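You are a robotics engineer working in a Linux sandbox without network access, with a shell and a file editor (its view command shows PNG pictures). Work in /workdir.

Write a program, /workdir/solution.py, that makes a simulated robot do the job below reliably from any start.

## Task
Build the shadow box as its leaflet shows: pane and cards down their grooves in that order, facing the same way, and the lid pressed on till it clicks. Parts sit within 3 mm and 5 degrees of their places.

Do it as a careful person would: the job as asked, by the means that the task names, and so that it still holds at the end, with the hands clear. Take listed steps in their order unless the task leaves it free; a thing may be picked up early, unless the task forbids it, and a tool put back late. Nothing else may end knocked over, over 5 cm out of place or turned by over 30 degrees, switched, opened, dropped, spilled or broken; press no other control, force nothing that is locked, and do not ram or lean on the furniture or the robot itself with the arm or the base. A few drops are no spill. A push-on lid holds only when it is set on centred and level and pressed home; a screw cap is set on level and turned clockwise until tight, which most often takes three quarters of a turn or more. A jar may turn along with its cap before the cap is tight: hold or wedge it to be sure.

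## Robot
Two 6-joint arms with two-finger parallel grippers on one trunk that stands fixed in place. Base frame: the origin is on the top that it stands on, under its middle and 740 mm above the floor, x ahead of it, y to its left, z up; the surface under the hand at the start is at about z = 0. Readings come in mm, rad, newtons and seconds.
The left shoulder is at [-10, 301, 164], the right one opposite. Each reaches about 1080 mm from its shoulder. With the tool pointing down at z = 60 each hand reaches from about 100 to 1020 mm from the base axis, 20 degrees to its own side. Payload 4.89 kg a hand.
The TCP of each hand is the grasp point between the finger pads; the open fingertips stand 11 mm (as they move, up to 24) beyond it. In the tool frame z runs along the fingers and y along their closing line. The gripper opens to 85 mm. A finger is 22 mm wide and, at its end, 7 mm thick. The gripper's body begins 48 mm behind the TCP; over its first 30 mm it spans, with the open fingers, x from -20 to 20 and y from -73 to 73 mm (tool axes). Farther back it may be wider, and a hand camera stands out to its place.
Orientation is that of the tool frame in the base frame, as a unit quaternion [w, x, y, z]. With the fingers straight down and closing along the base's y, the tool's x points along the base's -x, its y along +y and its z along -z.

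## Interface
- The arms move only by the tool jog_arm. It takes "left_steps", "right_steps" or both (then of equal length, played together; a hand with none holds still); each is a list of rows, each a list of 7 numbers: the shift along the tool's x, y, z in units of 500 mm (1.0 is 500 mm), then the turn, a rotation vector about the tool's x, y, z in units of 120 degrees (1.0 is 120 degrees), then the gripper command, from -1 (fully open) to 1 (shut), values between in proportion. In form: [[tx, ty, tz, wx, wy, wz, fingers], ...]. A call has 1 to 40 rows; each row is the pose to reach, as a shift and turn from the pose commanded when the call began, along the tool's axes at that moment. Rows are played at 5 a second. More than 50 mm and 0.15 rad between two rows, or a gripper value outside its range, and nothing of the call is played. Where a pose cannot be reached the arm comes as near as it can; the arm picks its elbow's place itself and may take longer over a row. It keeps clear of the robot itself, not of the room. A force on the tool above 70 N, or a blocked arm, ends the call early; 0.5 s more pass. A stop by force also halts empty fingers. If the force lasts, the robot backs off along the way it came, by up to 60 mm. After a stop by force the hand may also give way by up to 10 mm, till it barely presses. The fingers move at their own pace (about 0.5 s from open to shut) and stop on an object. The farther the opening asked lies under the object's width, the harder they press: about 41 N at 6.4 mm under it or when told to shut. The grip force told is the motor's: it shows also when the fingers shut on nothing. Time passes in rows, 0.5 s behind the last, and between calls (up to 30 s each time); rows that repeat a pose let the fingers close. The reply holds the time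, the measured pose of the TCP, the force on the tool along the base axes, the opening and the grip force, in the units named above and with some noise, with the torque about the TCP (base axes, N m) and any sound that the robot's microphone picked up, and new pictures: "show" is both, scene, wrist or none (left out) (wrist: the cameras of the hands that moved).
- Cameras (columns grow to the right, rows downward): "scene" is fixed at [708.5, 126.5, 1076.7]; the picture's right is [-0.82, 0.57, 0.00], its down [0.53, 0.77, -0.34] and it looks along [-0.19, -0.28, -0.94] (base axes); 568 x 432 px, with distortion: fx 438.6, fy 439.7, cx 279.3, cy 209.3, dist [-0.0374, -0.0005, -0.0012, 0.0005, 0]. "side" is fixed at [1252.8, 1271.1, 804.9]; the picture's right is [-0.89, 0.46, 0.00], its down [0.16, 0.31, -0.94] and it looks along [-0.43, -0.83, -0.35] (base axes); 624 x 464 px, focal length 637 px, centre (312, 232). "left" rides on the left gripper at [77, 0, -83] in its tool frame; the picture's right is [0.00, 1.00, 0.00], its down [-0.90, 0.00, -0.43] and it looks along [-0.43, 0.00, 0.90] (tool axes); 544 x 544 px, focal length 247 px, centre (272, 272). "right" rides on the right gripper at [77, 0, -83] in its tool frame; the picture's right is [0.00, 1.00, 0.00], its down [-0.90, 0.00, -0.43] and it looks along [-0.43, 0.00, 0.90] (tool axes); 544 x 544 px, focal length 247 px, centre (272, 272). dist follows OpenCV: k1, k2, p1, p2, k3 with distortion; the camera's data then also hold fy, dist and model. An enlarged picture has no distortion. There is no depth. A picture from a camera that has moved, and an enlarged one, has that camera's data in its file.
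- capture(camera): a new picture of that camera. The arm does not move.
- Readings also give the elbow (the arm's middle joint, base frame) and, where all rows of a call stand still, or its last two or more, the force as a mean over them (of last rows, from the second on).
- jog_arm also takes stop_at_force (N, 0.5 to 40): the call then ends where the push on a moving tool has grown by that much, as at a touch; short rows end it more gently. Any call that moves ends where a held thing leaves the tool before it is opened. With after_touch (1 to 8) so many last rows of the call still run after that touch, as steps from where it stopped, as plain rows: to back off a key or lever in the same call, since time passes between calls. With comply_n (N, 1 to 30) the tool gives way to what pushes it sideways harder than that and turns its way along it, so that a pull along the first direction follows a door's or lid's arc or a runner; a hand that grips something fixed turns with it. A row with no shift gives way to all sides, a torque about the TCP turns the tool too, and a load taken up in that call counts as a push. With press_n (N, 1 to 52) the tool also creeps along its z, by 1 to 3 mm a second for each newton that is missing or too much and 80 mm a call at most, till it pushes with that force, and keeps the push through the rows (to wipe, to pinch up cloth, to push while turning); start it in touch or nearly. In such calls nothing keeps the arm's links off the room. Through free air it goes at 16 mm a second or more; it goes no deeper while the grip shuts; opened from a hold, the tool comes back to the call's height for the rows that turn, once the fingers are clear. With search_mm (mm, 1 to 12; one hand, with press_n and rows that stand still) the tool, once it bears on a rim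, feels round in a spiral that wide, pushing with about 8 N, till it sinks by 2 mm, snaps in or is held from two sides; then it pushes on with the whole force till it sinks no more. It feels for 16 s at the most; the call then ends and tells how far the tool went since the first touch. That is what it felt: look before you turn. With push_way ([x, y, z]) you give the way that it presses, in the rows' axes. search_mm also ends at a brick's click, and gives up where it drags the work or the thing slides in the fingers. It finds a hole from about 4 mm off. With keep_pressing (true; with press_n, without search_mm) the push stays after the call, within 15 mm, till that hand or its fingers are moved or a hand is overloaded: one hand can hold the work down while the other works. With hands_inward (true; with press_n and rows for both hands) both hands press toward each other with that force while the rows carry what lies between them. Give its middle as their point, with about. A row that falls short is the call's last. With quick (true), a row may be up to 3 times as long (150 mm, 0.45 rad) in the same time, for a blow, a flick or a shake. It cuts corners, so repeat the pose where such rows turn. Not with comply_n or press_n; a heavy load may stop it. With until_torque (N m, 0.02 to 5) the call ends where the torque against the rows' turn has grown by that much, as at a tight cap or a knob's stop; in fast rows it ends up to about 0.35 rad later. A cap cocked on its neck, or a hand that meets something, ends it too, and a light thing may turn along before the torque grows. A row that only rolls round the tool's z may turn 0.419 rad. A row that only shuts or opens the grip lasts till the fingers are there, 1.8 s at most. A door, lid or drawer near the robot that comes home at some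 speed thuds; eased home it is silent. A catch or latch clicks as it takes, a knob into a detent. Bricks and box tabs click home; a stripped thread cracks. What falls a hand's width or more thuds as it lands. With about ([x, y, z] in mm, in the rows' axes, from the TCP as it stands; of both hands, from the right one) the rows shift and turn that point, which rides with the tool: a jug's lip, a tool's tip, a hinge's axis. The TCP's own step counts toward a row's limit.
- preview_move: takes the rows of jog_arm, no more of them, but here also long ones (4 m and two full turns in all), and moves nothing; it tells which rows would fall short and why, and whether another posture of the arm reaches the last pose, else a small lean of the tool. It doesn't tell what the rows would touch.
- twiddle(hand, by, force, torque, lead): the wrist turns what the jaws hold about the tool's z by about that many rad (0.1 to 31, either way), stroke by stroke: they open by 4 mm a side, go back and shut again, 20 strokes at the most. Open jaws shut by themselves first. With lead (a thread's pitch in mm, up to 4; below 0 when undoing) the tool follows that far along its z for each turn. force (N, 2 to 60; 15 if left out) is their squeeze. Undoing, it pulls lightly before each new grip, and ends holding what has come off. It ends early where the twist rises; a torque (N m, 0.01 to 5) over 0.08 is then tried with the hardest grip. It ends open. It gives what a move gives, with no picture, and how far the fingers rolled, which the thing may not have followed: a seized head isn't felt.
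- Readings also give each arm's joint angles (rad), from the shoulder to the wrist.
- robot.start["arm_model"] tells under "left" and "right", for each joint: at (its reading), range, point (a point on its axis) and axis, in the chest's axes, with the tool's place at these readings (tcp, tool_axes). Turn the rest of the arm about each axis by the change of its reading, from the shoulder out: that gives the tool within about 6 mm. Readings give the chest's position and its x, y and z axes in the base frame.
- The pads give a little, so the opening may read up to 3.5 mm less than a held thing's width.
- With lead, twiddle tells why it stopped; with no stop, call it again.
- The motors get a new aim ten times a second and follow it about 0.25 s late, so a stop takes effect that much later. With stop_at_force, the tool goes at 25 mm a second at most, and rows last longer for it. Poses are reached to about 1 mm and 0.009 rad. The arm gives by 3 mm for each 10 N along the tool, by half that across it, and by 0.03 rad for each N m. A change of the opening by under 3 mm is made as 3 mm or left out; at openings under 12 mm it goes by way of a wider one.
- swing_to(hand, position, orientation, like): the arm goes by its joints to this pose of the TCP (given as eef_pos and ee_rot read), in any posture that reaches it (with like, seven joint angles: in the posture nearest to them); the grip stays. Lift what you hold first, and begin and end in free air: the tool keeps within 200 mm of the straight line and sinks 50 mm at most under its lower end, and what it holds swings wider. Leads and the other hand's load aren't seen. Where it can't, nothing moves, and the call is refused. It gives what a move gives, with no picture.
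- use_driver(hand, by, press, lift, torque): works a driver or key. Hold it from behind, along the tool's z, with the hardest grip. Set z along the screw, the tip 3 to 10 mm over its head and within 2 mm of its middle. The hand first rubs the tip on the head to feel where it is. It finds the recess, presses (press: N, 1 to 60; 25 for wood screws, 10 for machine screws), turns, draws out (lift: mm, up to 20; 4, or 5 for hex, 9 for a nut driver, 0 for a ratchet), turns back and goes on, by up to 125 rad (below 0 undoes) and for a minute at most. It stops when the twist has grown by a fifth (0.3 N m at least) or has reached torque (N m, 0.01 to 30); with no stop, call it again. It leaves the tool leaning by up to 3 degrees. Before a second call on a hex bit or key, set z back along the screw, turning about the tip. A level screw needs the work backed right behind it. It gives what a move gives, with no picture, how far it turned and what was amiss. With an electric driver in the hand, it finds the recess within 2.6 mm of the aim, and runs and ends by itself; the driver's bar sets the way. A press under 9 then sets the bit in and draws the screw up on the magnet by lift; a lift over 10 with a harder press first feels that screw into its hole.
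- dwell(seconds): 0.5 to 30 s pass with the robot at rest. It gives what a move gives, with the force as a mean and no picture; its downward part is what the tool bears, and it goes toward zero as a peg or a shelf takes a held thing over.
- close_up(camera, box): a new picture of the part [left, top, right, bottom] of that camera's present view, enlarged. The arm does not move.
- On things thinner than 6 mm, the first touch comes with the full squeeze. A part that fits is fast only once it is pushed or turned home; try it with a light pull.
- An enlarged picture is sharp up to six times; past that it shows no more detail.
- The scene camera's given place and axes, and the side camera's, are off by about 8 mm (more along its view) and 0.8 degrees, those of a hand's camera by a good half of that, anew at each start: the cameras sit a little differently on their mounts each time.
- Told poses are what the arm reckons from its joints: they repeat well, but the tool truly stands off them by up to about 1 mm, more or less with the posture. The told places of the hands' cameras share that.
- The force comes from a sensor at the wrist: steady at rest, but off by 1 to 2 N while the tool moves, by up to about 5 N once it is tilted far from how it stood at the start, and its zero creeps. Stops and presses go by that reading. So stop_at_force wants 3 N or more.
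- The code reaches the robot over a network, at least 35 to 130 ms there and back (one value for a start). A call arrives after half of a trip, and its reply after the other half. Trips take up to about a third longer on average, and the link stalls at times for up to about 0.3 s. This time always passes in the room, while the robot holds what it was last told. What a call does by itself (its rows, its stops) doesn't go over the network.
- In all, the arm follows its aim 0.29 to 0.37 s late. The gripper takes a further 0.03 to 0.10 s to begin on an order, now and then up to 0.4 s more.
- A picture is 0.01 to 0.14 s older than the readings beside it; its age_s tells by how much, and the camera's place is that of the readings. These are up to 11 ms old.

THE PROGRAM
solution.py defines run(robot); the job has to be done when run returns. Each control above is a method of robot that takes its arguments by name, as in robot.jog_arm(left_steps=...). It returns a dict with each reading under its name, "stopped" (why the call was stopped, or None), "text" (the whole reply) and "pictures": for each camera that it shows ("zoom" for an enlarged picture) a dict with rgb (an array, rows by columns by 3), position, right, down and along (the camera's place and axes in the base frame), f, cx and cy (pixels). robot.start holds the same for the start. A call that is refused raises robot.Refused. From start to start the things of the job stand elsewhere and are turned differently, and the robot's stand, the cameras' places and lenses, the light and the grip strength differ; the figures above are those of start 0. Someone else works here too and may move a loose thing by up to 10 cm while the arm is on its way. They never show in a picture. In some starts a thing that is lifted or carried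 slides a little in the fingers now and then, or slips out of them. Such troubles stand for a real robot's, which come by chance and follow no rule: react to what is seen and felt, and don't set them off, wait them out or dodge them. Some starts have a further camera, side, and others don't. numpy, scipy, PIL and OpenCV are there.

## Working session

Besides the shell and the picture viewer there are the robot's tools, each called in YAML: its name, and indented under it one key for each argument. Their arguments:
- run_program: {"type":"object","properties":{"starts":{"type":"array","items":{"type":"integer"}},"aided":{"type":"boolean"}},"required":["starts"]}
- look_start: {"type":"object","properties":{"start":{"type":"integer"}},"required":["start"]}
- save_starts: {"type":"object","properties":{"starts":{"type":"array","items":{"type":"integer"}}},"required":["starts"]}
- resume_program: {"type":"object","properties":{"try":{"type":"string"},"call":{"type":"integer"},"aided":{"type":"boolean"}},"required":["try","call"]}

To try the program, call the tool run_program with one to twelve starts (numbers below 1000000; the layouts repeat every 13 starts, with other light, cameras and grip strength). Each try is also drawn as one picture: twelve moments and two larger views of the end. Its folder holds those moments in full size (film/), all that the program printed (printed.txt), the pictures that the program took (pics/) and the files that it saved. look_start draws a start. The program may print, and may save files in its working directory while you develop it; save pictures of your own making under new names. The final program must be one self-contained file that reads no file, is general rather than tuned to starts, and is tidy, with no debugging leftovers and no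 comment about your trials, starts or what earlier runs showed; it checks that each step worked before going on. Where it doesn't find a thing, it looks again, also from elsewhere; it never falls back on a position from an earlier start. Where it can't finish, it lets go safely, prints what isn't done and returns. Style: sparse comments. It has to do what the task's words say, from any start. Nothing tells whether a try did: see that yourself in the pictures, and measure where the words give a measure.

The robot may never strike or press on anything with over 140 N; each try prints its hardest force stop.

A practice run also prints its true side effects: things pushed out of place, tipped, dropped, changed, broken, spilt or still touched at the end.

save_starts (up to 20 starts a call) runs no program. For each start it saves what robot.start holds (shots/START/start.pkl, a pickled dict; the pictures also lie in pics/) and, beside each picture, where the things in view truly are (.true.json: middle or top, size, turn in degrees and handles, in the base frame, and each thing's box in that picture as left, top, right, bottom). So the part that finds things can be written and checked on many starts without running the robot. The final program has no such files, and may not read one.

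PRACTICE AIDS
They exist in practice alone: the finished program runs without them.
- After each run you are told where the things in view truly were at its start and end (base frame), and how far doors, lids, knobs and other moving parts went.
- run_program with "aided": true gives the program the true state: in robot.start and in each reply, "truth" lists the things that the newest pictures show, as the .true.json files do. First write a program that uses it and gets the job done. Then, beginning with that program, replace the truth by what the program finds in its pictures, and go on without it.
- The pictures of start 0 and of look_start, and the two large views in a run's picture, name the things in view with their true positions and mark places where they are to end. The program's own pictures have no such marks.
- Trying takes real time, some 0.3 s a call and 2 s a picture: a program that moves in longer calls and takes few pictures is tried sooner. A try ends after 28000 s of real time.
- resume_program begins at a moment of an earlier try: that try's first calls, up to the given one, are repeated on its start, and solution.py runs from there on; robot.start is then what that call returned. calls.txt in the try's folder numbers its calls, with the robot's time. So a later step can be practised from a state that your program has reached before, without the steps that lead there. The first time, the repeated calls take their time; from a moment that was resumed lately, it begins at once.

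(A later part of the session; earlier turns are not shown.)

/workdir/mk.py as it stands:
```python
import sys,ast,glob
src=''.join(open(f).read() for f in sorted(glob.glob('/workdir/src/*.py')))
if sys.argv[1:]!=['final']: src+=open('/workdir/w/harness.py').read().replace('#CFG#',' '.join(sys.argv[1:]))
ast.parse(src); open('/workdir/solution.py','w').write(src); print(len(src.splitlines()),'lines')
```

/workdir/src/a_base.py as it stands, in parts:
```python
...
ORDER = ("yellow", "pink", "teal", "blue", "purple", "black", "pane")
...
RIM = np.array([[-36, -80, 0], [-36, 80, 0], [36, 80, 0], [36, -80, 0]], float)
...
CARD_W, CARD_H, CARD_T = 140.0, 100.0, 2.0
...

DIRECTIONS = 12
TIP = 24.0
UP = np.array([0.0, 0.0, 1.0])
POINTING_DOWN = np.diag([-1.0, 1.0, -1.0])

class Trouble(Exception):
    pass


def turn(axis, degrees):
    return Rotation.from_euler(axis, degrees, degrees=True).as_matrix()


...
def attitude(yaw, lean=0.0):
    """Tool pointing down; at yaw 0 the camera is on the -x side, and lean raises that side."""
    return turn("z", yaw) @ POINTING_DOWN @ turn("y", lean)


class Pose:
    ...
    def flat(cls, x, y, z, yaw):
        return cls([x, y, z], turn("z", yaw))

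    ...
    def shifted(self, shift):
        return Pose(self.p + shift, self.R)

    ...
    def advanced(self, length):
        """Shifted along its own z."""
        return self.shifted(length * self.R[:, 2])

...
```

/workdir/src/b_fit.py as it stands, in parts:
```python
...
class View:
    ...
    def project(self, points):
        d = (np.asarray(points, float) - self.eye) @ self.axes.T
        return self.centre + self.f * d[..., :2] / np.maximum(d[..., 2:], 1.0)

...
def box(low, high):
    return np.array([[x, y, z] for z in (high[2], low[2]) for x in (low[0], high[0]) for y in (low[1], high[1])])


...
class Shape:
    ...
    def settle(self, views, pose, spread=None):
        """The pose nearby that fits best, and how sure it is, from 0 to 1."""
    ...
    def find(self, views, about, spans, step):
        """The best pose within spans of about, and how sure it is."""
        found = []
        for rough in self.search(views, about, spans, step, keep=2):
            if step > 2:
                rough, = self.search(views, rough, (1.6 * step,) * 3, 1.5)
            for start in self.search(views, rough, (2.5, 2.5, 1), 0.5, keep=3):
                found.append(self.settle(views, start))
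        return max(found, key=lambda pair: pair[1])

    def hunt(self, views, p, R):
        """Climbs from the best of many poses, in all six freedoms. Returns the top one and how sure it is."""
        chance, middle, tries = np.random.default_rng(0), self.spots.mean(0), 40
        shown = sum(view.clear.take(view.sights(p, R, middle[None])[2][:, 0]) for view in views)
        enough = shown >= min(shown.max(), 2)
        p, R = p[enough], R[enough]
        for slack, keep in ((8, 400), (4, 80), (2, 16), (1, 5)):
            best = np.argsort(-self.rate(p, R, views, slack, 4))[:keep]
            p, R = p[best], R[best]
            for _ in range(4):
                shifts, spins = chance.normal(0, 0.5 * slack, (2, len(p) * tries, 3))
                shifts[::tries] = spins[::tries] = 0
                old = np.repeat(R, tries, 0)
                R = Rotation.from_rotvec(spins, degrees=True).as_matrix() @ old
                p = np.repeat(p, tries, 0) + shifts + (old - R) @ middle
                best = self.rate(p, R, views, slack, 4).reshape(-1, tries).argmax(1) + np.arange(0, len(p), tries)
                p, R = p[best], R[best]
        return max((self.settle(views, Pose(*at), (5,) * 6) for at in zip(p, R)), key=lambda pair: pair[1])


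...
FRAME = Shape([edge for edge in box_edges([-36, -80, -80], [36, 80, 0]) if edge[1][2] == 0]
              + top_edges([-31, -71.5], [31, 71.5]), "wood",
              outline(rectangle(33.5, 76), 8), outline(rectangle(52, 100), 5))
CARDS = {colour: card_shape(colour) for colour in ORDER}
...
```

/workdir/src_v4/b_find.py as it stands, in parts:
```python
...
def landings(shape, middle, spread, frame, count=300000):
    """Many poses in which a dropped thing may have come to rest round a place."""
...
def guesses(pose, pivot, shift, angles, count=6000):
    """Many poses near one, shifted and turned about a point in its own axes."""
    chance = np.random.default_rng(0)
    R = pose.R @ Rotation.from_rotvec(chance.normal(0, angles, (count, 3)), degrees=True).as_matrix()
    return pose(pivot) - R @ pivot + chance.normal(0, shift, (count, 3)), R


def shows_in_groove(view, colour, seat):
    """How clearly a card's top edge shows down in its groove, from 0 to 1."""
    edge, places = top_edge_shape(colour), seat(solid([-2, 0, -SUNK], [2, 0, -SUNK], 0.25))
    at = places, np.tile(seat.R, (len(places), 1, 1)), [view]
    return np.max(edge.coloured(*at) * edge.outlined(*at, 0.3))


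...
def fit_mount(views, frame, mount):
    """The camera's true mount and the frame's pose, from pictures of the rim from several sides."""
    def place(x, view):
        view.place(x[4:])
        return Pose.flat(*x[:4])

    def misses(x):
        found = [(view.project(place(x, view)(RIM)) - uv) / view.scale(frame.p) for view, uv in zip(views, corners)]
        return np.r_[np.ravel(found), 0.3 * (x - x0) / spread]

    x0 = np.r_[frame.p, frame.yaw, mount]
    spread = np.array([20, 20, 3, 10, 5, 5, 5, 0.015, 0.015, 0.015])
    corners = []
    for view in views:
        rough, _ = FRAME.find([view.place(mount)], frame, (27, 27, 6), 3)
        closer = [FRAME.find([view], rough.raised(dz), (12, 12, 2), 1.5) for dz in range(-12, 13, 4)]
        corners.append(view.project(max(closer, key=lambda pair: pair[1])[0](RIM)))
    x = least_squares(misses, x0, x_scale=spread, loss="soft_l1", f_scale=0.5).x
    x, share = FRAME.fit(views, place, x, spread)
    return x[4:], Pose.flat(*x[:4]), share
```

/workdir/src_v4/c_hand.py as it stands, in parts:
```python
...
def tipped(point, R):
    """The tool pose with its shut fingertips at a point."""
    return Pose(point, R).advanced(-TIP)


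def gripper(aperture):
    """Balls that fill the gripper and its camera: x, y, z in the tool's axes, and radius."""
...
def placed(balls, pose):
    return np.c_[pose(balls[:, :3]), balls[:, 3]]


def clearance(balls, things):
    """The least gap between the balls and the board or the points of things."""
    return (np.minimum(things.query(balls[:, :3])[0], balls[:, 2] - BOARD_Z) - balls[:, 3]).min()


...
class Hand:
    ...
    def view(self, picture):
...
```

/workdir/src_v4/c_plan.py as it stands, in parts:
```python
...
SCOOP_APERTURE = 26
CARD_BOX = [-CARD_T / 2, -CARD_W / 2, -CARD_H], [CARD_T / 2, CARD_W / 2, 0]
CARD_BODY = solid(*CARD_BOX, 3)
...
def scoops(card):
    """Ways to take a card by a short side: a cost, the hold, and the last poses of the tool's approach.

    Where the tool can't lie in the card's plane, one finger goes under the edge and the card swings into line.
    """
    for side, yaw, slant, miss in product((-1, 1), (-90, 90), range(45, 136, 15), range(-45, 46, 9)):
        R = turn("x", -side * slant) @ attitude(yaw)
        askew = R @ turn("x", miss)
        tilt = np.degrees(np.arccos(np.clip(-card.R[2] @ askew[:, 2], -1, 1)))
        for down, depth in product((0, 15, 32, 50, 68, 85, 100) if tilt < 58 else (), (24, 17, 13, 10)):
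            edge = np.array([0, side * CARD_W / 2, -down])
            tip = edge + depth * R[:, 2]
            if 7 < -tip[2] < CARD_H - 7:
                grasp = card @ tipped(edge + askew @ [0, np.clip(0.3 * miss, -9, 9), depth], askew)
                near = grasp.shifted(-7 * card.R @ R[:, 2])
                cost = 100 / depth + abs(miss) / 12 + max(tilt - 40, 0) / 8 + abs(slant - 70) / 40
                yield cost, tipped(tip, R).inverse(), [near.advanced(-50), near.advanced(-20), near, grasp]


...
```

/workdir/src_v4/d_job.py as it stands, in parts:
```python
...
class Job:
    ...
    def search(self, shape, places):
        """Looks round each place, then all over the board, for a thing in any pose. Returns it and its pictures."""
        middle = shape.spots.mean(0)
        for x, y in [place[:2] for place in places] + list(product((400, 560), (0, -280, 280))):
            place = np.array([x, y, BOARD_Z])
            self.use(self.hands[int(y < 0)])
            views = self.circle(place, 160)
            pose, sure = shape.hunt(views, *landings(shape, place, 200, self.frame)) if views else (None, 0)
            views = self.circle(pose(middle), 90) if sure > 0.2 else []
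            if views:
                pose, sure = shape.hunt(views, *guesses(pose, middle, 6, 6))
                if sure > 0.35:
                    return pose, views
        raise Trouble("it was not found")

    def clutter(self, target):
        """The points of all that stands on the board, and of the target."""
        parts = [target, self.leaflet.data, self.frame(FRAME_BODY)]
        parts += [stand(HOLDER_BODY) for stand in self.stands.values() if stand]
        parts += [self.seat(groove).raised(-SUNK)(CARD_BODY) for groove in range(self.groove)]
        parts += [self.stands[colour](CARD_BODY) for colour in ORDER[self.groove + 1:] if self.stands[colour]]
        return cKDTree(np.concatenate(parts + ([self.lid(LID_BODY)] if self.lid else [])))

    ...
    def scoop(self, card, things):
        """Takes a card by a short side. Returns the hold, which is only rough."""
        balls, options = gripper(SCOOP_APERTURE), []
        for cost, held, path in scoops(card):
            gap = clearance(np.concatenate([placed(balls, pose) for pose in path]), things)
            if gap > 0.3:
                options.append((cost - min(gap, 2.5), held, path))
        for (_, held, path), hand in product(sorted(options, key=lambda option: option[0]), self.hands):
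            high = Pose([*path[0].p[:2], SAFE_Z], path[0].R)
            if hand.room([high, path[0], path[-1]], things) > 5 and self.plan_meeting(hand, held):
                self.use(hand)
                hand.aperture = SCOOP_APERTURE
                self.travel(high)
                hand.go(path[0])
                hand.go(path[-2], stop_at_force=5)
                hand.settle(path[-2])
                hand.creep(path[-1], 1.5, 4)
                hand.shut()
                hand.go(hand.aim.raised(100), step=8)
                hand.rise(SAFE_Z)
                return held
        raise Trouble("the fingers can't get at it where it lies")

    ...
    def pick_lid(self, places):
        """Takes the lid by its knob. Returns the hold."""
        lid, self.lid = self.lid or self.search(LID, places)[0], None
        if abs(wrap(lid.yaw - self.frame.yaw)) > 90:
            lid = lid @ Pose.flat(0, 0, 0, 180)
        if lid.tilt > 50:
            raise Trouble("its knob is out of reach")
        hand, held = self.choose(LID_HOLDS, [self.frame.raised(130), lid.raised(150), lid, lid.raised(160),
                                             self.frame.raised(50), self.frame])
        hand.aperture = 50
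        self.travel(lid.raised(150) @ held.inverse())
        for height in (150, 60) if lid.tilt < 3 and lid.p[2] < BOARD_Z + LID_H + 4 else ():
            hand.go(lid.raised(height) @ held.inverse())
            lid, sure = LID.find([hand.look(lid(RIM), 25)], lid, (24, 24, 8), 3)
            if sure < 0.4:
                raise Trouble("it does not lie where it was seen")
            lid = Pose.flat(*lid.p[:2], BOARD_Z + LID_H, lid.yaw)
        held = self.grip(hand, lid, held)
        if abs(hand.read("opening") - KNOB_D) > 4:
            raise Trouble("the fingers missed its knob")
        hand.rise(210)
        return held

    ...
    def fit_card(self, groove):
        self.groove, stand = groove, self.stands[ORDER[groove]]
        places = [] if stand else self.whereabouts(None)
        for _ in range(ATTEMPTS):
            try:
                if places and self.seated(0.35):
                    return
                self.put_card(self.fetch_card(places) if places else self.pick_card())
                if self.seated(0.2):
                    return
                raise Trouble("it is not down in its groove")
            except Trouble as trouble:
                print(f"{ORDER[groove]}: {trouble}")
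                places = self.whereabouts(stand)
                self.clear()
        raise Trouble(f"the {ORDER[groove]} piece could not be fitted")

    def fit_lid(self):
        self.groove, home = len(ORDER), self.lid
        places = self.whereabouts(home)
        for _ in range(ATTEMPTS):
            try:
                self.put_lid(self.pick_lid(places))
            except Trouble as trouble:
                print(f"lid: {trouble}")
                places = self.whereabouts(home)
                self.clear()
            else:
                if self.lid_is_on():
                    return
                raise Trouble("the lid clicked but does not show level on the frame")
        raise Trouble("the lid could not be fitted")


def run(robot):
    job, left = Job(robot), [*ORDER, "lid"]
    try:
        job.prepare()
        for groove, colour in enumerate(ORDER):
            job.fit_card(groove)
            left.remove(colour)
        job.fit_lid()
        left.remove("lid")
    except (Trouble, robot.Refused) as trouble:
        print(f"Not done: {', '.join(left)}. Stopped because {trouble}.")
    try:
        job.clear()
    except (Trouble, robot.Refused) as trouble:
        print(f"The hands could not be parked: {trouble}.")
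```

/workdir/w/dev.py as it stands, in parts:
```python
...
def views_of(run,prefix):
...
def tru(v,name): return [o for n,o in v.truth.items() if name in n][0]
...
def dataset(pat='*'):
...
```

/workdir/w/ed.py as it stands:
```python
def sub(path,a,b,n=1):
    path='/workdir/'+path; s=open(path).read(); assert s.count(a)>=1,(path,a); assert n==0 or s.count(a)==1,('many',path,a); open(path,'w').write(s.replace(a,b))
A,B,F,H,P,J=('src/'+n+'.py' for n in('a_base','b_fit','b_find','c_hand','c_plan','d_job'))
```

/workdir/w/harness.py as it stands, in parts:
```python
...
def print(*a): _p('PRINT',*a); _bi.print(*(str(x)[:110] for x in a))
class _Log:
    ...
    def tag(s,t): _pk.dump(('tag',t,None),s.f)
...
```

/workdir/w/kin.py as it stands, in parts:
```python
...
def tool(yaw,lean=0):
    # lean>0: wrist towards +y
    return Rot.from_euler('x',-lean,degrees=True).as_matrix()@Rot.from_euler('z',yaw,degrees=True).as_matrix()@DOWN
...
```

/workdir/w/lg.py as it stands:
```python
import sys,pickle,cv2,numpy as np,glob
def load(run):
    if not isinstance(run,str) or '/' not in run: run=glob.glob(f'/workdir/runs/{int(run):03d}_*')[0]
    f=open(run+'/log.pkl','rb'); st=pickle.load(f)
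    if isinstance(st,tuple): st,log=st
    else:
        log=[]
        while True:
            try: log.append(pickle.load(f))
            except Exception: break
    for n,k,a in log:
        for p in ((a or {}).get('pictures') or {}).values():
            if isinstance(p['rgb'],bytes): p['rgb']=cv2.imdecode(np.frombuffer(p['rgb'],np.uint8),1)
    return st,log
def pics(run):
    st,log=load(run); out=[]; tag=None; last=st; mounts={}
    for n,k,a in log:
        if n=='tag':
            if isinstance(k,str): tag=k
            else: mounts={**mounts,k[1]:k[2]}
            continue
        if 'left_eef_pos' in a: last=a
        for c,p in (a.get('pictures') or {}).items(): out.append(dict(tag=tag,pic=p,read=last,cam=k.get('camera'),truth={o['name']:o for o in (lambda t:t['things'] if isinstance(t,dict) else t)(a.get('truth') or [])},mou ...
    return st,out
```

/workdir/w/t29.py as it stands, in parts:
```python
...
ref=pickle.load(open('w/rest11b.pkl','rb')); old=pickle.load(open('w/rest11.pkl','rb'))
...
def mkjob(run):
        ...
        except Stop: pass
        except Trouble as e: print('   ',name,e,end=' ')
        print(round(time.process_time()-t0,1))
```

View /workdir/w/m.png

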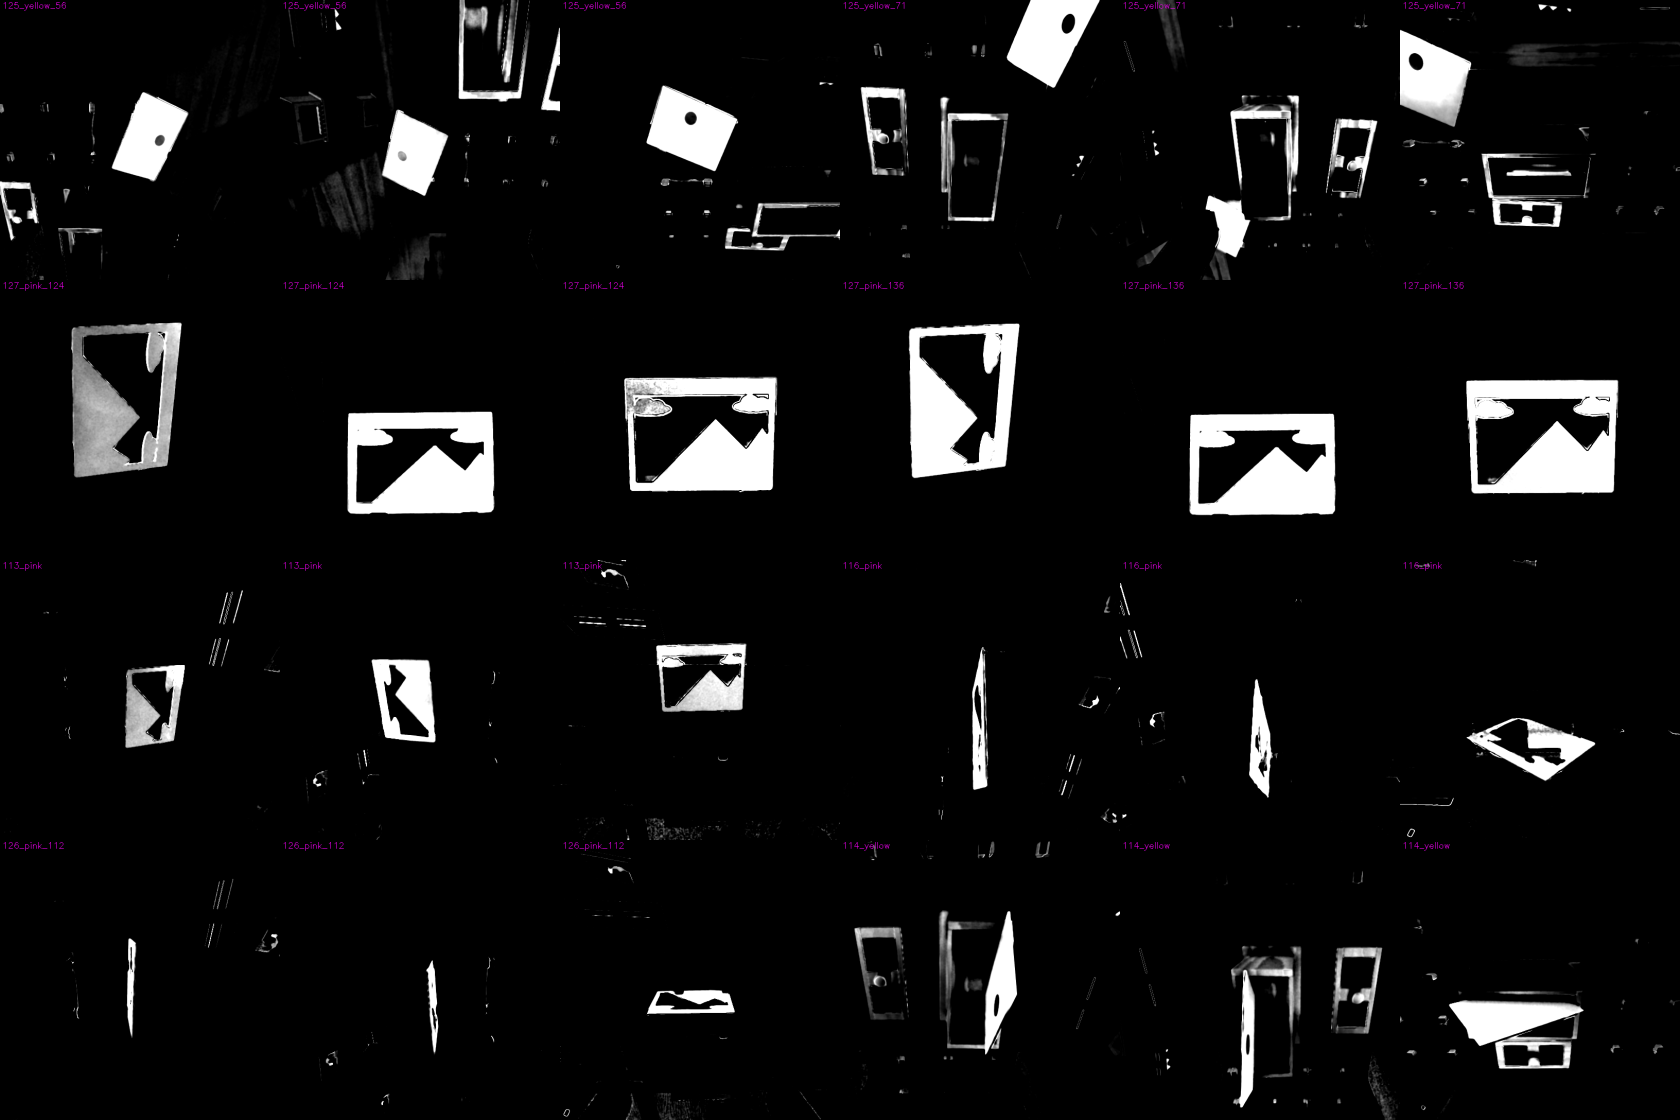

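```bash
cd /workdir && cat w/t28.py; cat > w/t37.py <<'E'
from dev import *
def cerr(P,Q):
    a,b=P(box(*CARD_BOX)),Q(box(*CARD_BOX)); return cdist(a,b).min(1).max()
seen=set(); k=0
for fn,name,P,F,V in dataset(sys.argv[1]):
    k+=1
    if k%2!=int(sys.argv[2]): continue
    sh=CARDS[name]; mid=sh.spots.mean(0); t0=time.process_time()
    place=P(mid)+[30,-50,0]
    Q,s=sh.hunt(V,*landings(sh,place,200,F)); e=cerr(P,Q)
    Q2,s2=sh.hunt(V,*guesses(Q,mid,6,6))
    print(f'{fn:16s} n{len(V)} wide {s:.2f} err {e:5.1f} narrow {s2:.2f} err {cerr(P,Q2):5.1f} true {sh.settle(V,P,(5,)*6)[1]:.2f} t {time.process_time()-t0:.0f}', '' if cerr(P,Q2)<5 else '<<<<',flush=True)
E
export OMP_NUM_THREADS=1 OPENBLAS_NUM_THREADS=1; (python3 w/t37.py '*' 0 > /tmp/a0.txt 2>&1 &) ; python3 w/t37.py '*' 1 > /tmp/a1.txt 2>&1; sleep 20; sort /tmp/a0.txt /tmp/a1.txt
```

```text
from dev import *
import glob,collections
ims=[]; rows=collections.defaultdict(list)
def strip(colour):
    return Shape(top_edges([-1,-62],[1,62]),colour,np.linspace([0,-62,0],[0,62,0],40),np.linspace([[-2.5,-62,0],[2.5,-62,0]],[[-2.5,62,0],[2.5,62,0]],20).reshape(-1,3))
for d in sorted(glob.glob('runs/010_*/log.pkl'))[:8]:
    run=d.split('/')[1]
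    for v in views_of(run,'see_frame'):
        if v.opening<10: continue
        name=v.tag.split()[-1]; g=ORDER.index(name); f=tru(v,'box frame')
        F,s=FRAME.find([v],Pose.flat(*f['centre'][:2],130,f['yaw']-90),(3,3,1),1.5)
        for gg in (g,g+1):
            if gg>6: continue
            P=F@Pose.flat((gg-3)*9,0,-7,0); sh=strip(ORDER[gg])
            p=np.array([P([dx,0,0]) for dx in np.arange(-2,2.1,0.25)]); R=np.array([P.R]*len(p))
            c=sh.coloured(p,R,[v]); o=sh.outlined(p,R,[v],0.3); k=np.argmax(c*o)
            try: there=abs(tru(v,ORDER[gg])['centre'][2]-73)<2
            except: there=False
            rows[ORDER[gg],there].append(f'{(c*o)[k]:.2f}')
        if g>=4 and len(ims)<8: ims.append(bgr(v))
for k in sorted(rows): print(k,' '.join(rows[k]))
sheet(ims,4,400)
113_pink         n3 wide 0.69 err   0.0 narrow 0.69 err   0.0 true 0.69 t 4 
113_teal         n3 wide 0.43 err   0.1 narrow 0.43 err   0.0 true 0.41 t 4 
114_blue         n3 wide 0.74 err   0.0 narrow 0.74 err   0.0 true 0.74 t 5 
114_yellow       n3 wide 0.69 err   0.0 narrow 0.69 err   0.0 true 0.69 t 5 
115_black        n3 wide 0.73 err   0.0 narrow 0.73 err   0.1 true 0.72 t 5 
115_blue         n2 wide 0.76 err   0.0 narrow 0.76 err   0.0 true 0.76 t 3 
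115_pane         n3 wide 0.65 err   0.0 narrow 0.65 err   0.0 true 0.65 t 4 
116_pink         n3 wide 0.64 err   0.0 narrow 0.64 err   0.0 true 0.64 t 5 
116_yellow       n3 wide 0.56 err   0.0 narrow 0.56 err   0.0 true 0.56 t 4 
117_pane         n3 wide 0.81 err   0.0 narrow 0.81 err   0.0 true 0.81 t 4 
117_yellow       n3 wide 0.67 err   0.0 narrow 0.67 err   0.0 true 0.67 t 4 
118_pane         n3 wide 0.53 err   0.2 narrow 0.53 err   0.2 true 0.53 t 5 
118_teal         n3 wide 0.57 err   0.0 narrow 0.57 err   0.0 true 0.57 t 4 
119_pane         n3 wide 0.44 err   0.0 narrow 0.44 err   0.1 true 0.44 t 4 
119_purple       n3 wide 0.61 err   2.8 narrow 0.58 err  25.6 true 0.58 t 4 <<<<
119_teal         n3 wide 0.61 err   0.1 narrow 0.61 err   0.1 true 0.61 t 4 
120_blue         n3 wide 0.48 err   0.1 narrow 0.48 err   0.0 true 0.48 t 4 
120_pane         n3 wide 0.54 err   0.0 narrow 0.54 err   0.0 true 0.54 t 4 
120_teal         n3 wide 0.78 err   0.0 narrow 0.78 err   0.0 true 0.78 t 4 
121_purple       n2 wide 0.50 err   0.0 narrow 0.50 err   0.0 true 0.50 t 3 
121_teal         n3 wide 0.45 err   0.0 narrow 0.45 err   0.0 true 0.45 t 4 
122_black        n3 wide 0.67 err   0.0 narrow 0.67 err   0.0 true 0.67 t 4 
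122_pane         n3 wide 0.37 err   0.0 narrow 0.37 err   0.0 true 0.36 t 4 
123_pane         n3 wide 0.63 err   0.0 narrow 0.63 err   0.0 true 0.63 t 4 
123_yellow       n3 wide 0.53 err   0.0 narrow 0.53 err   0.0 true 0.53 t 4 
124_black        n3 wide 0.62 err   0.0 narrow 0.62 err   0.0 true 0.62 t 3 
124_pane         n3 wide 0.64 err   0.0 narrow 0.64 err   0.0 true 0.64 t 4 
125_yellow_100   n3 wide 0.58 err   0.7 narrow 0.58 err   0.7 true 0.58 t 4 
125_yellow_122   n3 wide 0.61 err   0.6 narrow 0.61 err   0.6 true 0.61 t 4 
125_yellow_56    n3 wide 0.58 err   0.0 narrow 0.58 err   0.0 true 0.58 t 4 
125_yellow_63    n3 wide 0.66 err   0.3 narrow 0.66 err   0.3 true 0.65 t 4 
125_yellow_71    n3 wide 0.53 err   1.0 narrow 0.53 err   1.0 true 0.53 t 3 
125_yellow_78    n3 wide 0.78 err   1.0 narrow 0.78 err   1.0 true 0.78 t 4 
125_yellow_85    n3 wide 0.64 err   1.0 narrow 0.64 err   1.0 true 0.64 t 4 
125_yellow_92    n3 wide 0.77 err   0.8 narrow 0.77 err   0.8 true 0.77 t 4 
126_pink_112     n3 wide 0.54 err   0.2 narrow 0.53 err   0.0 true 0.52 t 4 
126_pink_119     n3 wide 0.65 err   0.8 narrow 0.65 err   0.7 true 0.64 t 5 
126_yellow_54    n3 wide 0.60 err   0.0 narrow 0.60 err   0.0 true 0.60 t 4 
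126_yellow_61    n3 wide 0.81 err   0.3 narrow 0.81 err   0.3 true 0.79 t 5 
127_pink_124     n3 wide 0.71 err   0.0 narrow 0.71 err   0.0 true 0.71 t 4 
127_pink_130     n3 wide 0.60 err   0.2 narrow 0.60 err   0.2 true 0.60 t 4 
127_pink_136     n3 wide 0.70 err   0.3 narrow 0.70 err   0.3 true 0.70 t 5 
127_pink_149     n3 wide 0.67 err   0.3 narrow 0.67 err   0.3 true 0.67 t 4 
127_pink_163     n3 wide 0.70 err   2.2 narrow 0.70 err   2.2 true 0.70 t 4 
127_yellow_56    n3 wide 0.40 err   0.0 narrow 0.40 err   0.0 true 0.40 t 4 
127_yellow_63    n3 wide 0.57 err   0.6 narrow 0.54 err   1.0 true 0.54 t 5 
128_pink_167     n3 wide 0.57 err   0.0 narrow 0.40 err   2.2 true 0.57 t 4 
128_pink_174     n3 wide 0.81 err   3.9 narrow 0.81 err   3.9 true 0.71 t 4 
128_yellow_105   n3 wide 0.67 err   2.0 narrow 0.67 err   2.0 true 0.67 t 3 
128_yellow_112   n3 wide 0.77 err   2.0 narrow 0.77 err   2.0 true 0.77 t 4 
128_yellow_62    n3 wide 0.63 err   0.0 narrow 0.63 err   0.0 true 0.63 t 4 
128_yellow_69    n3 wide 0.74 err   0.8 narrow 0.74 err   0.8 true 0.73 t 4 
128_yellow_76    n3 wide 0.59 err   0.6 narrow 0.59 err   0.6 true 0.59 t 4 
128_yellow_83    n3 wide 0.68 err   0.9 narrow 0.68 err   0.9 true 0.67 t 4 
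128_yellow_91    n3 wide 0.57 err   1.8 narrow 0.56 err   1.9 true 0.57 t 3 
128_yellow_98    n3 wide 0.83 err   2.0 narrow 0.83 err   2.0 true 0.83 t 4 
```

```bash
cd /workdir && cat > w/t38.py <<'E'
from t29 import *
j=mkjob('011_start113'); p,R=ref['011_start113','pink']; card=Pose(p,R); j.groove=1
print(card(box(*CARD_BOX)))
things=j.clutter(card(CARD_BODY)); balls=gripper(SCOOP_APERTURE)
best={}
for side, yaw, slant, miss in product((-1, 1), (-90, 90), range(45, 136, 15), range(-45, 46, 9)):
        R = turn("x", -side * slant) @ attitude(yaw)
        askew = R @ turn("x", miss)
        tilt = np.degrees(np.arccos(np.clip(-card.R[2] @ askew[:, 2], -1, 1)))
        for down, depth in product((85,90,93,96,100) if tilt < 58 else (), (17, 13, 10)):
            edge = np.array([0, side * CARD_W / 2, -down])
            tip = edge + depth * R[:, 2]
            if 3 < -tip[2] < CARD_H - 3:
                grasp = card @ tipped(edge + askew @ [0, np.clip(0.3 * miss, -9, 9), depth], askew)
                near = grasp.shifted(-7 * card.R @ R[:, 2])
                path=[near.advanced(-50), near.advanced(-20), near, grasp]
                gap=clearance(np.concatenate([placed(balls, pose) for pose in path]), things)
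                k=side,slant,down,depth
                if gap>best.get(k,(-9,))[0]: best[k]=(round(gap,1),yaw,miss,round(tilt),round(-tip[2]))
for k in sorted(best):
    if best[k][0]>-0.8: print(k,best[k])
E
python3 w/t38.py
```

```text
[[280.79 133.19   1.76]
 [275.83 273.1    0.56]
 [280.27 133.19   3.69]
 [275.32 273.1    2.5 ]
 [377.32 136.83  27.62]
 [372.36 276.74  26.42]
 [376.8  136.83  29.55]
 [371.85 276.74  28.35]]
(-1, 60, 90, 10) (np.float64(-0.5), 90, -45, 53, 95)
(-1, 75, 93, 10) (np.float64(1.3), -90, 45, 50, 96)
(-1, 75, 93, 13) (np.float64(-0.6), -90, 45, 50, 96)
(-1, 90, 85, 10) (np.float64(-0.3), -90, 36, 55, 85)
(-1, 90, 90, 10) (np.float64(1.0), -90, 36, 55, 90)
(-1, 90, 93, 10) (np.float64(1.7), -90, 45, 46, 93)
(-1, 90, 93, 13) (np.float64(0.0), -90, 36, 55, 93)
(-1, 90, 96, 10) (np.float64(2.5), -90, 36, 55, 96)
(-1, 90, 96, 13) (np.float64(0.8), -90, 36, 55, 96)
(-1, 105, 85, 10) (np.float64(-0.2), -90, 45, 43, 82)
(1, 75, 93, 10) (np.float64(0.0), 90, -45, 51, 96)
(1, 90, 90, 10) (np.float64(-0.3), 90, -36, 56, 90)
(1, 90, 93, 10) (np.float64(0.5), -90, 36, 56, 93)
(1, 90, 96, 10) (np.float64(1.3), -90, 36, 56, 96)
(1, 90, 96, 13) (np.float64(-0.4), -90, 36, 56, 96)
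(1, 105, 90, 10) (np.float64(-0.2), 90, -45, 44, 87)
(1, 105, 93, 10) (np.float64(0.6), 90, -45, 44, 90)
(1, 105, 96, 10) (np.float64(1.4), -90, 45, 44, 93)
(1, 105, 96, 13) (np.float64(-0.5), -90, 36, 52, 93)
(1, 105, 100, 13) (np.float64(0.5), -90, 36, 52, 97)
(1, 120, 90, 10) (np.float64(0.0), 90, -45, 40, 85)
(1, 120, 93, 10) (np.float64(0.8), 90, -45, 40, 88)
(1, 120, 96, 10) (np.float64(1.6), -90, 45, 40, 91)
(1, 120, 96, 13) (np.float64(-0.6), 90, -36, 48, 90)
(1, 120, 100, 10) (np.float64(2.6), 90, -45, 40, 95)
(1, 120, 100, 13) (np.float64(0.4), 90, -36, 48, 94)
(1, 135, 90, 10) (np.float64(-0.6), 90, -27, 53, 83)
(1, 135, 93, 10) (np.float64(0.9), 90, -36, 45, 86)
(1, 135, 96, 10) (np.float64(1.9), 90, -45, 36, 89)
(1, 135, 96, 13) (np.float64(-0.5), 90, -36, 45, 87)
(1, 135, 100, 10) (np.float64(2.9), 90, -45, 36, 93)
(1, 135, 100, 13) (np.float64(0.5), 90, -36, 45, 91)
```

```bash
cd /workdir && python3 - <<'E'
import sys; sys.path.insert(0,'w')
from ed import *
sub(P,"product((0, 15, 32, 50, 68, 85, 100) if tilt < 58 else (), (24, 17, 13, 10))","product((0, 7, 16, 32, 50, 68, 84, 93, 100) if tilt < 58 else (), (24, 17, 13, 10))")
sub(P,"if 7 < -tip[2] < CARD_H - 7:","if 6 < -tip[2] < CARD_H - 6:")
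sub(J,"""                pose, sure = shape.hunt(views, *guesses(pose, middle, 6, 6))
""","""                pose, sure = surest([shape.settle(views, pose, LOOSE), shape.hunt(views, *guesses(pose, middle, 6, 6))])
""")
sub(B,"""        return max((self.settle(views, Pose(*at), (5,) * 6) for at in zip(p, R)), key=lambda pair: pair[1])
""","""        return surest(self.settle(views, Pose(*at), LOOSE) for at in zip(p, R))


def surest(findings):
    return max(findings, key=lambda finding: finding[1])
""")
sub(B,"return max(found, key=lambda pair: pair[1])","return surest(found)")
sub(F,"corners.append(view.project(max(closer, key=lambda pair: pair[1])[0](RIM)))","corners.append(view.project(surest(closer)[0](RIM)))")
sub(A,"DIRECTIONS = 12\n","DIRECTIONS = 12\nLOOSE = (5,) * 6\n")
sub(A,"""class Trouble(Exception):
    pass
""","""class Trouble(Exception):
    \"\"\"A step failed, and may be tried again.\"\"\"


class DeadEnd(Exception):
    \"\"\"The job can't go on.\"\"\"
""")
sub(J,"""raise Trouble("it was not found")""","""raise DeadEnd("a dropped piece was not found")""")
sub(J,"""raise Trouble("the fingers can't get at it where it lies")""","""raise DeadEnd("the fingers can't get at a dropped piece where it lies")""")
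sub(J,"""raise Trouble("its knob is out of reach")""","""raise DeadEnd("the lid lies with its knob out of reach")""")
sub(J,"""    except (Trouble, robot.Refused) as trouble:
        print(f"Not done""","""    except (Trouble, DeadEnd, robot.Refused) as trouble:
        print(f"Not done""")
sub(J,"""raise Trouble(f"the {ORDER[groove]} piece could not be fitted")""","""raise DeadEnd(f"the {ORDER[groove]} piece could not be fitted")""")
sub(J,"""raise Trouble("the lid clicked but does not show level on the frame")""","""raise DeadEnd("the lid clicked but does not show level on the frame")""")
sub(J,"""raise Trouble("the lid could not be fitted")""","""raise DeadEnd("the lid could not be fitted")""")
E
sed -i 's/except Trouble as e: print/except (Trouble,DeadEnd) as e: print/' w/t29.py
export OMP_NUM_THREADS=1 OPENBLAS_NUM_THREADS=1; (python3 w/t28.py > /tmp/a0.txt 2>&1 &); python3 w/t29.py; cat /tmp/a0.txt
```

```text
011_start113 frame 0.0 calib room [93, 51]
    pink scoop left 28 tip [  0.    58.74 -93.5 ] slant 120 miss -45 tilt 40 z [-0.14 -0.62 -0.77] gap 0.3 meet tilt 50 1.9
    teal scoop right 2101 tip [  0.    46.82 -56.21] slant 75 miss 18 tilt 22 z [-0.3   0.23 -0.93] gap 6.1 meet tilt 42 7.9
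011_start114 frame 100.0 calib room [62, 65]
    yellow direct left 30 tilt 26 0.0
    blue direct right 30 tilt 53 0.1
011_start115 frame 50.0 calib room [93, 65]
    blue scoop left 367 tip [  0.    46.82 -74.21] slant 75 miss -36 tilt 53 z [-0.16 -0.78 -0.6 ] gap 2.3 meet tilt 42 1.7
    black direct left 30 tilt 20 0.0
    pane scoop left 482 tip [  0.    49.22 -12.  ] slant 60 miss -36 tilt 44 z [-0.32 -0.62 -0.71] gap 3.6 meet tilt 35 2.1
011_start116 frame -100.0 calib room [82, 36]
    yellow scoop right 241 tip [  0.    46.82 -74.21] slant 75 miss 36 tilt 53 z [ 0.14 -0.78 -0.61] gap 1.9 meet tilt 42 2.0
    pink direct right 30 tilt 31 0.1
011_start117 frame -50.0 calib room [79, 56]
    yellow scoop left 23 tip [  0.  53. -93.] slant 90 miss -45 tilt 44 z [ 0.02 -0.69 -0.73] gap 1.2 meet tilt 40 1.8
011_start118 frame -50.0 calib room [93, 55]
    teal direct left 30 tilt 4 0.1
    pane the fingers can't get at a dropped piece where it lies 1.5
011_start119 frame -100.0 calib room [86, 35]
    teal scoop right 79 tip [  0.    57.44 -53.36] slant 75 miss -36 tilt 54 z [ 0.22 -0.78 -0.59] gap 0.4 meet tilt 42 2.0
    purple scoop left 952 tip [  0. -53.  -7.] slant 90 miss 18 tilt 9 z [ 0.15  0.   -0.99] gap 2.7 meet tilt 40 10.3
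    pane scoop right 18 tip [  0.   -62.93  -7.07] slant 45 miss 45 tilt 39 z [ 0.6  -0.16 -0.78] gap 2.0 meet tilt 28 2.9
011_start120 frame 100.0 calib room [62, 64]
    teal scoop right 178 tip [  0.    57.44 -53.36] slant 75 miss -36 tilt 54 z [ 0.21 -0.78 -0.59] gap 0.6 meet tilt 42 1.7
    blue direct right 30 tilt 10 0.0
    pane scoop left 319 tip [ 0.   55.28 -8.5 ] slant 60 miss -36 tilt 53 z [ 0.38 -0.7  -0.61] gap 1.8 meet tilt 35 2.5
011_start121 frame 50.0 calib room [65, 93]
    teal direct left 30 tilt 10 0.0
    purple direct left 30 tilt 10 0.0
011_start122 frame 100.0 calib room [50, 62]
    black direct left 30 tilt 4 0.1
    pane scoop left 295 tip [  0.   -57.44 -10.36] slant 75 miss 36 tilt 53 z [ 0.21 -0.77 -0.6 ] gap 1.6 meet tilt 42 2.2
011_start123 frame 0.0 calib room [93, 61]
    yellow scoop right 102 tip [  0.    53.58 -54.4 ] slant 75 miss 36 tilt 56 z [ 0.32 -0.76 -0.56] gap 2.5 meet tilt 42 1.7
011_start124 frame -50.0 calib room [62, 59]
    black scoop right 232 tip [  0.    57.44 -10.36] slant 75 miss 45 tilt 38 z [-0.56  0.25 -0.79] gap 1.2 meet tilt 42 2.2
    pane scoop left 115 tip [  0.    57.44 -53.36] slant 75 miss 45 tilt 44 z [-0.13 -0.68 -0.72] gap 2.0 meet tilt 42 2.6
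('black', False) 0.00 0.00 0.00 0.00 0.00 0.00 0.00 0.00
('black', True) 0.82 0.66 0.81 0.73 0.71 0.74 0.74 0.77 0.83 0.76 0.79
('blue', False) 0.00 0.00 0.00 0.00 0.00 0.00 0.00 0.00
('blue', True) 0.90 0.91 0.93 0.93 0.93 0.93 0.91 0.90 0.91 0.92 0.92 0.91 0.92
('pane', False) 0.01 0.02 0.02 0.21 0.23 0.19 0.23 0.02 0.00 0.01 0.01
('pane', True) 0.52 0.45 0.58 0.52 0.46 0.56 0.51 0.49 0.50 0.59 0.45
('pink', False) 0.00 0.00 0.00 0.00 0.00 0.00 0.00
('pink', True) 0.82 0.79 0.75 0.73 0.77 0.74 0.81 0.76
('purple', False) 0.00 0.00 0.00 0.00 0.00 0.00 0.00 0.00 0.00 0.00 0.00 0.00 0.00
('purple', True) 0.89 0.87 0.89 0.89 0.89 0.88 0.88 0.89
('teal', False) 0.00 0.00 0.00 0.00 0.00 0.00 0.00 0.00
('teal', True) 0.91 0.90 0.91 0.89 0.89 0.91 0.91 0.88
('yellow', True) 0.86 0.82 0.83 0.81 0.84 0.78 0.83
```

```bash
cd /workdir && python3 - <<'E'
import sys; sys.path.insert(0,'w')
from ed import *
sub(J,"options.append((cost - min(gap, 2.5), held, path))","options.append((cost - 1.5 * min(gap, 2.5), held, path))")
E
cat > w/t39.py <<'E'
from dev import *
import glob,collections
rows=collections.defaultdict(list)
for d in sorted(glob.glob('runs/01[0-3]_*/log.pkl')):
    run=d.split('/')[1]; n=0
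    try:
      for v in views_of(run,''):
        if not (v.tag.startswith('see_frame') and v.opening>10) and not v.tag.startswith('calib'): continue
        name=v.tag.split()[-1]
        if v.tag.startswith('calib'):
            if v.hand.mount[3:].any() or v.tool.tilt>5 or n>1: continue
            n+=1; name='yellow'
        if name!='yellow': continue
        f=tru(v,'box frame')
        F,s=FRAME.find([v],Pose.flat(*f['centre'][:2],130,f['yaw']-90),(9,9,2),1.5)
        try: there=abs(tru(v,name)['centre'][2]-73)<2
        except: there=False
        rows[name,there,v.tag[:5]].append(f'{shows_in_groove(v,name,F@Pose.flat(-27,0,0,0)):.2f}')
    except Exception as e: print(run,repr(e)[:80])
for k in sorted(rows): print(k,' '.join(rows[k]))
E
python3 w/t39.py
```

```text
('yellow', False, 'calib') 0.00 0.00 0.00 0.00 0.00 0.00 0.00 0.00 0.00 0.00 0.00 0.00 0.00 0.20 0.00 0.00 0.00 0.00 0.00 0.00 0.00 0.00 0.00 0.00 0.00 0.00 0.00 0.00 0.00 0.00 0.00 0.00 0.00 0.00 0.00 0.00 0.00 0.00 0.00 0.00 0.00 0.00 0.00 0.00 0.00 0.00 0.00 0.00 0.00 0.00 0.00 0.00 0.00 0.00 0.00 0.00
('yellow', False, 'see_f') 0.00 0.00 0.00 0.00 0.00 0.00 0.00 0.00
('yellow', True, 'see_f') 0.86 0.83 0.83 0.81 0.84 0.79 0.83 0.83 0.82 0.83
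```

```bash
cd /workdir && python3 mk.py "CFG['fast']=True; _g=[int(g) for g in _rng.choice(7,3,replace=False)]; CFG['drops']={g:int(_rng.integers(5,22)) for g in _g[:2]}; CFG['drops'][7]=int(_rng.integers(3,20)); CFG['offs']={_g[2]:(0,float(_rng.choice([-3,3])),0,0)}"
```

```text
1383 lines
```

run_program:
  starts: [129,130,131,132,133]
  aided: true

```text
start 129: the program ran to its end; ended at 1187 s after 483 calls; force stops 0; side effects: none; picture: runs/014_start129/film.png
truly, at the start (base frame, mm): shadow box frame middle [445.0, -100.0, 70.0], turned 90.0 degrees; white rimmed pane middle [583.0, 130.0, 59.0], turned 89.0 degrees; black scenery card middle [506.0, -309.0, 59.0], turned 89.0 degrees; purple scenery card middle [483.0, 132.0, 59.0], turned 89.0 degrees; blue scenery card middle [584.0, -310.0, 59.0], turned 89.0 degrees; teal scenery card middle [424.0, -308.0, 59.0], turned 89.0 degrees; pink scenery card middle [381.0, 133.0, 59.0], turned 89.0 degrees; yellow scenery card middle [346.0, -306.0, 59.0], turned 89.0 degrees; shadow box lid middle [614.0, -38.0, 26.0], turned 88.0 degrees
truly, at the end (base frame, mm): shadow box frame middle [437.0, -104.0, 70.0], turned 89.0 degrees; white rimmed pane middle [464.0, -103.0, 73.0], turned 89.0 degrees; black scenery card middle [455.0, -105.0, 73.0], turned 89.0 degrees; purple scenery card middle [446.0, -103.0, 73.0], turned 89.0 degrees; blue scenery card middle [437.0, -105.0, 73.0], turned 89.0 degrees; teal scenery card middle [428.0, -103.0, 73.0], turned 89.0 degrees; pink scenery card middle [419.0, -105.0, 73.0], turned 89.0 degrees; yellow scenery card middle [410.0, -103.0, 73.0], turned 89.0 degrees; shadow box lid middle [524.0, -103.0, 26.0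], turned 89.0 degrees
pink: the right arm did not get through: stopped in row 6 (right hand): the held thing left the tool; the comm
pink: the left arm did not get through: let go by the harness
black: it slipped out of the fingers
pane: the left arm did not get through: stopped in row 6 (left hand): the held thing left the tool; the comman
lid: the left arm did not get through: let go by the harness
lid: the left arm did not get through: stopped in row 4 (left hand): the force on the tool changed by as much 
lid: the left arm did not get through: stopped in row 3 (left hand): the force on the tool changed by as much 
lid: the left arm did not get through: it fell short
lid: the left arm did not get through: it fell short
lid: the left arm did not get through: it fell short
Not done: lid. Stopped because the lid could not be fitted.

start 130: the program ran to its end; ended at 676 s after 269 calls; force stops 0; side effects: none; picture: runs/014_start130/film.png
truly, at the start (base frame, mm): shadow box frame middle [445.0, -50.0, 70.0], turned 90.0 degrees; white rimmed pane middle [576.0, 167.0, 59.0], turned 91.0 degrees; black scenery card middle [511.0, -274.0, 59.0], turned 91.0 degrees; purple scenery card middle [476.0, 166.0, 59.0], turned 91.0 degrees; blue scenery card middle [590.0, -273.0, 59.0], turned 91.0 degrees; teal scenery card middle [430.0, -274.0, 59.0], turned 91.0 degrees; pink scenery card middle [375.0, 165.0, 59.0], turned 91.0 degrees; yellow scenery card middle [351.0, -275.0, 59.0], turned 91.0 degrees; shadow box lid middle [598.0, -94.0, 26.0], turned -58.0 degrees
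truly, at the end (base frame, mm): shadow box frame middle [445.0, -50.0, 70.0], turned 90.0 degrees; white rimmed pane middle [471.0, -50.0, 73.0], turned 90.0 degrees; black scenery card middle [463.0, -50.0, 73.0], turned 90.0 degrees; purple scenery card middle [454.0, -50.0, 73.0], turned 90.0 degrees; blue scenery card middle [445.0, -51.0, 73.0], turned 90.0 degrees; teal scenery card middle [436.0, -50.0, 73.0], turned 90.0 degrees; pink scenery card middle [427.0, -51.0, 73.0], turned 90.0 degrees; yellow scenery card middle [418.0, -51.0, 73.0], turned 90.0 degrees; shadow box lid middle [445.0, -50.0, 141.0], turned -90.0 degrees
teal: the right arm did not get through: let go by the harness
pane: the right arm did not get through: let go by the harness
lid: the right arm did not get through: let go by the harness

start 131: the program ran to its end; ended at 729 s after 302 calls; force stops 0; side effects: none; picture: runs/014_start131/film.png
truly, at the start (base frame, mm): shadow box frame middle [445.0, -50.0, 70.0], turned 90.0 degrees; white rimmed pane middle [571.0, 170.0, 59.0], turned 90.0 degrees; black scenery card middle [501.0, -270.0, 59.0], turned 90.0 degrees; purple scenery card middle [472.0, 170.0, 59.0], turned 90.0 degrees; blue scenery card middle [580.0, -270.0, 59.0], turned 90.0 degrees; teal scenery card middle [420.0, -270.0, 59.0], turned 90.0 degrees; pink scenery card middle [370.0, 170.0, 59.0], turned 90.0 degrees; yellow scenery card middle [341.0, -270.0, 59.0], turned 90.0 degrees; shadow box lid middle [601.0, -54.0, 26.0], turned -76.0 degrees; shadow box leaflet middle [183.0, -120.0, 133.0], turned 89.0 degrees
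truly, at the end (base frame, mm): shadow box frame middle [445.0, -50.0, 70.0], turned 90.0 degrees; white rimmed pane middle [472.0, -49.0, 73.0], turned 90.0 degrees; black scenery card middle [463.0, -51.0, 73.0], turned 90.0 degrees; purple scenery card middle [454.0, -51.0, 73.0], turned 90.0 degrees; blue scenery card middle [445.0, -50.0, 73.0], turned 90.0 degrees; teal scenery card middle [436.0, -52.0, 73.0], turned 90.0 degrees; pink scenery card middle [427.0, -50.0, 73.0], turned 90.0 degrees; yellow scenery card middle [418.0, -50.0, 73.0], turned 90.0 degrees; shadow box lid middle [445.0, -50.0, 141.0], turned -90.0 degrees
teal: the right arm did not get through: let go by the harness
pane: it slipped out of the fingers
lid: the left arm did not get through: let go by the harness

start 132: the program ran to its end; ended at 205 s after 75 calls; force stops 0; side effects: none; picture: runs/014_start132/film.png
truly, at the start (base frame, mm): shadow box frame middle [445.0, -100.0, 70.0], turned 90.0 degrees; white rimmed pane middle [574.0, 97.0, 59.0], turned 90.0 degrees; black scenery card middle [502.0, -343.0, 59.0], turned 90.0 degrees; purple scenery card middle [474.0, 98.0, 59.0], turned 90.0 degrees; blue scenery card middle [581.0, -343.0, 59.0], turned 90.0 degrees; teal scenery card middle [421.0, -342.0, 59.0], turned 90.0 degrees; pink scenery card middle [373.0, 98.0, 59.0], turned 90.0 degrees; yellow scenery card middle [342.0, -342.0, 59.0], turned 90.0 degrees; shadow box lid middle [599.0, -148.0, 26.0], turned -60.0 degrees; shadow box board middle [472.0, -122.0, 13.0], turned 90.0 degrees; shadow box leaflet middle [180.0, -116.0, 133.0], turned 88.0 degrees
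truly, at the end (base frame, mm): shadow box frame middle [445.0, -100.0, 70.0], turned 90.0 degrees; white rimmed pane middle [574.0, 97.0, 59.0], turned 90.0 degrees; black scenery card middle [502.0, -343.0, 59.0], turned 90.0 degrees; purple scenery card middle [474.0, 98.0, 59.0], turned 90.0 degrees; blue scenery card middle [581.0, -343.0, 59.0], turned 90.0 degrees; teal scenery card middle [421.0, -342.0, 59.0], turned 90.0 degrees; pink scenery card middle [373.0, 98.0, 59.0], turned 90.0 degrees; yellow scenery card middle [344.0, -149.0, 10.0], turned 90.0 degrees; shadow box lid middle [599.0, -148.0, 26.0], turned -60.0 degrees
yellow: the left arm did not get through: let go by the harness
Not done: yellow, pink, teal, blue, purple, black, pane, lid. Stopped because the fingers can't get at a dropp

start 133: the program ran to its end; ended at 726 s after 293 calls; force stops 0; side effects: none; picture: runs/014_start133/film.png
truly, at the start (base frame, mm): shadow box frame middle [445.0, 100.0, 70.0], turned 90.0 degrees; white rimmed pane middle [571.0, 320.0, 59.0], turned 90.0 degrees; black scenery card middle [501.0, -120.0, 59.0], turned 90.0 degrees; purple scenery card middle [471.0, 320.0, 59.0], turned 90.0 degrees; blue scenery card middle [580.0, -120.0, 59.0], turned 90.0 degrees; teal scenery card middle [420.0, -120.0, 59.0], turned 90.0 degrees; pink scenery card middle [370.0, 320.0, 59.0], turned 90.0 degrees; yellow scenery card middle [341.0, -120.0, 59.0], turned 90.0 degrees; shadow box lid middle [583.0, 122.0, 26.0], turned -97.0 degrees; shadow box leaflet middle [178.0, -7.0, 133.0], turned 93.0 degrees
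truly, at the end (base frame, mm): shadow box frame middle [446.0, 100.0, 70.0], turned 90.0 degrees; white rimmed pane middle [472.0, 99.0, 73.0], turned 90.0 degrees; black scenery card middle [463.0, 100.0, 73.0], turned 90.0 degrees; purple scenery card middle [455.0, 100.0, 73.0], turned 90.0 degrees; blue scenery card middle [445.0, 100.0, 73.0], turned 90.0 degrees; teal scenery card middle [437.0, 101.0, 73.0], turned 90.0 degrees; pink scenery card middle [427.0, 100.0, 73.0], turned 90.0 degrees; yellow scenery card middle [419.0, 101.0, 73.0], turned 90.0 degrees; shadow box lid middle [446.0, 100.0, 141.0], turned -90.0 degrees
yellow: the left arm did not get through: let go by the harness
teal: it slipped out of the fingers
lid: the left arm did not get through: let go by the harness
```

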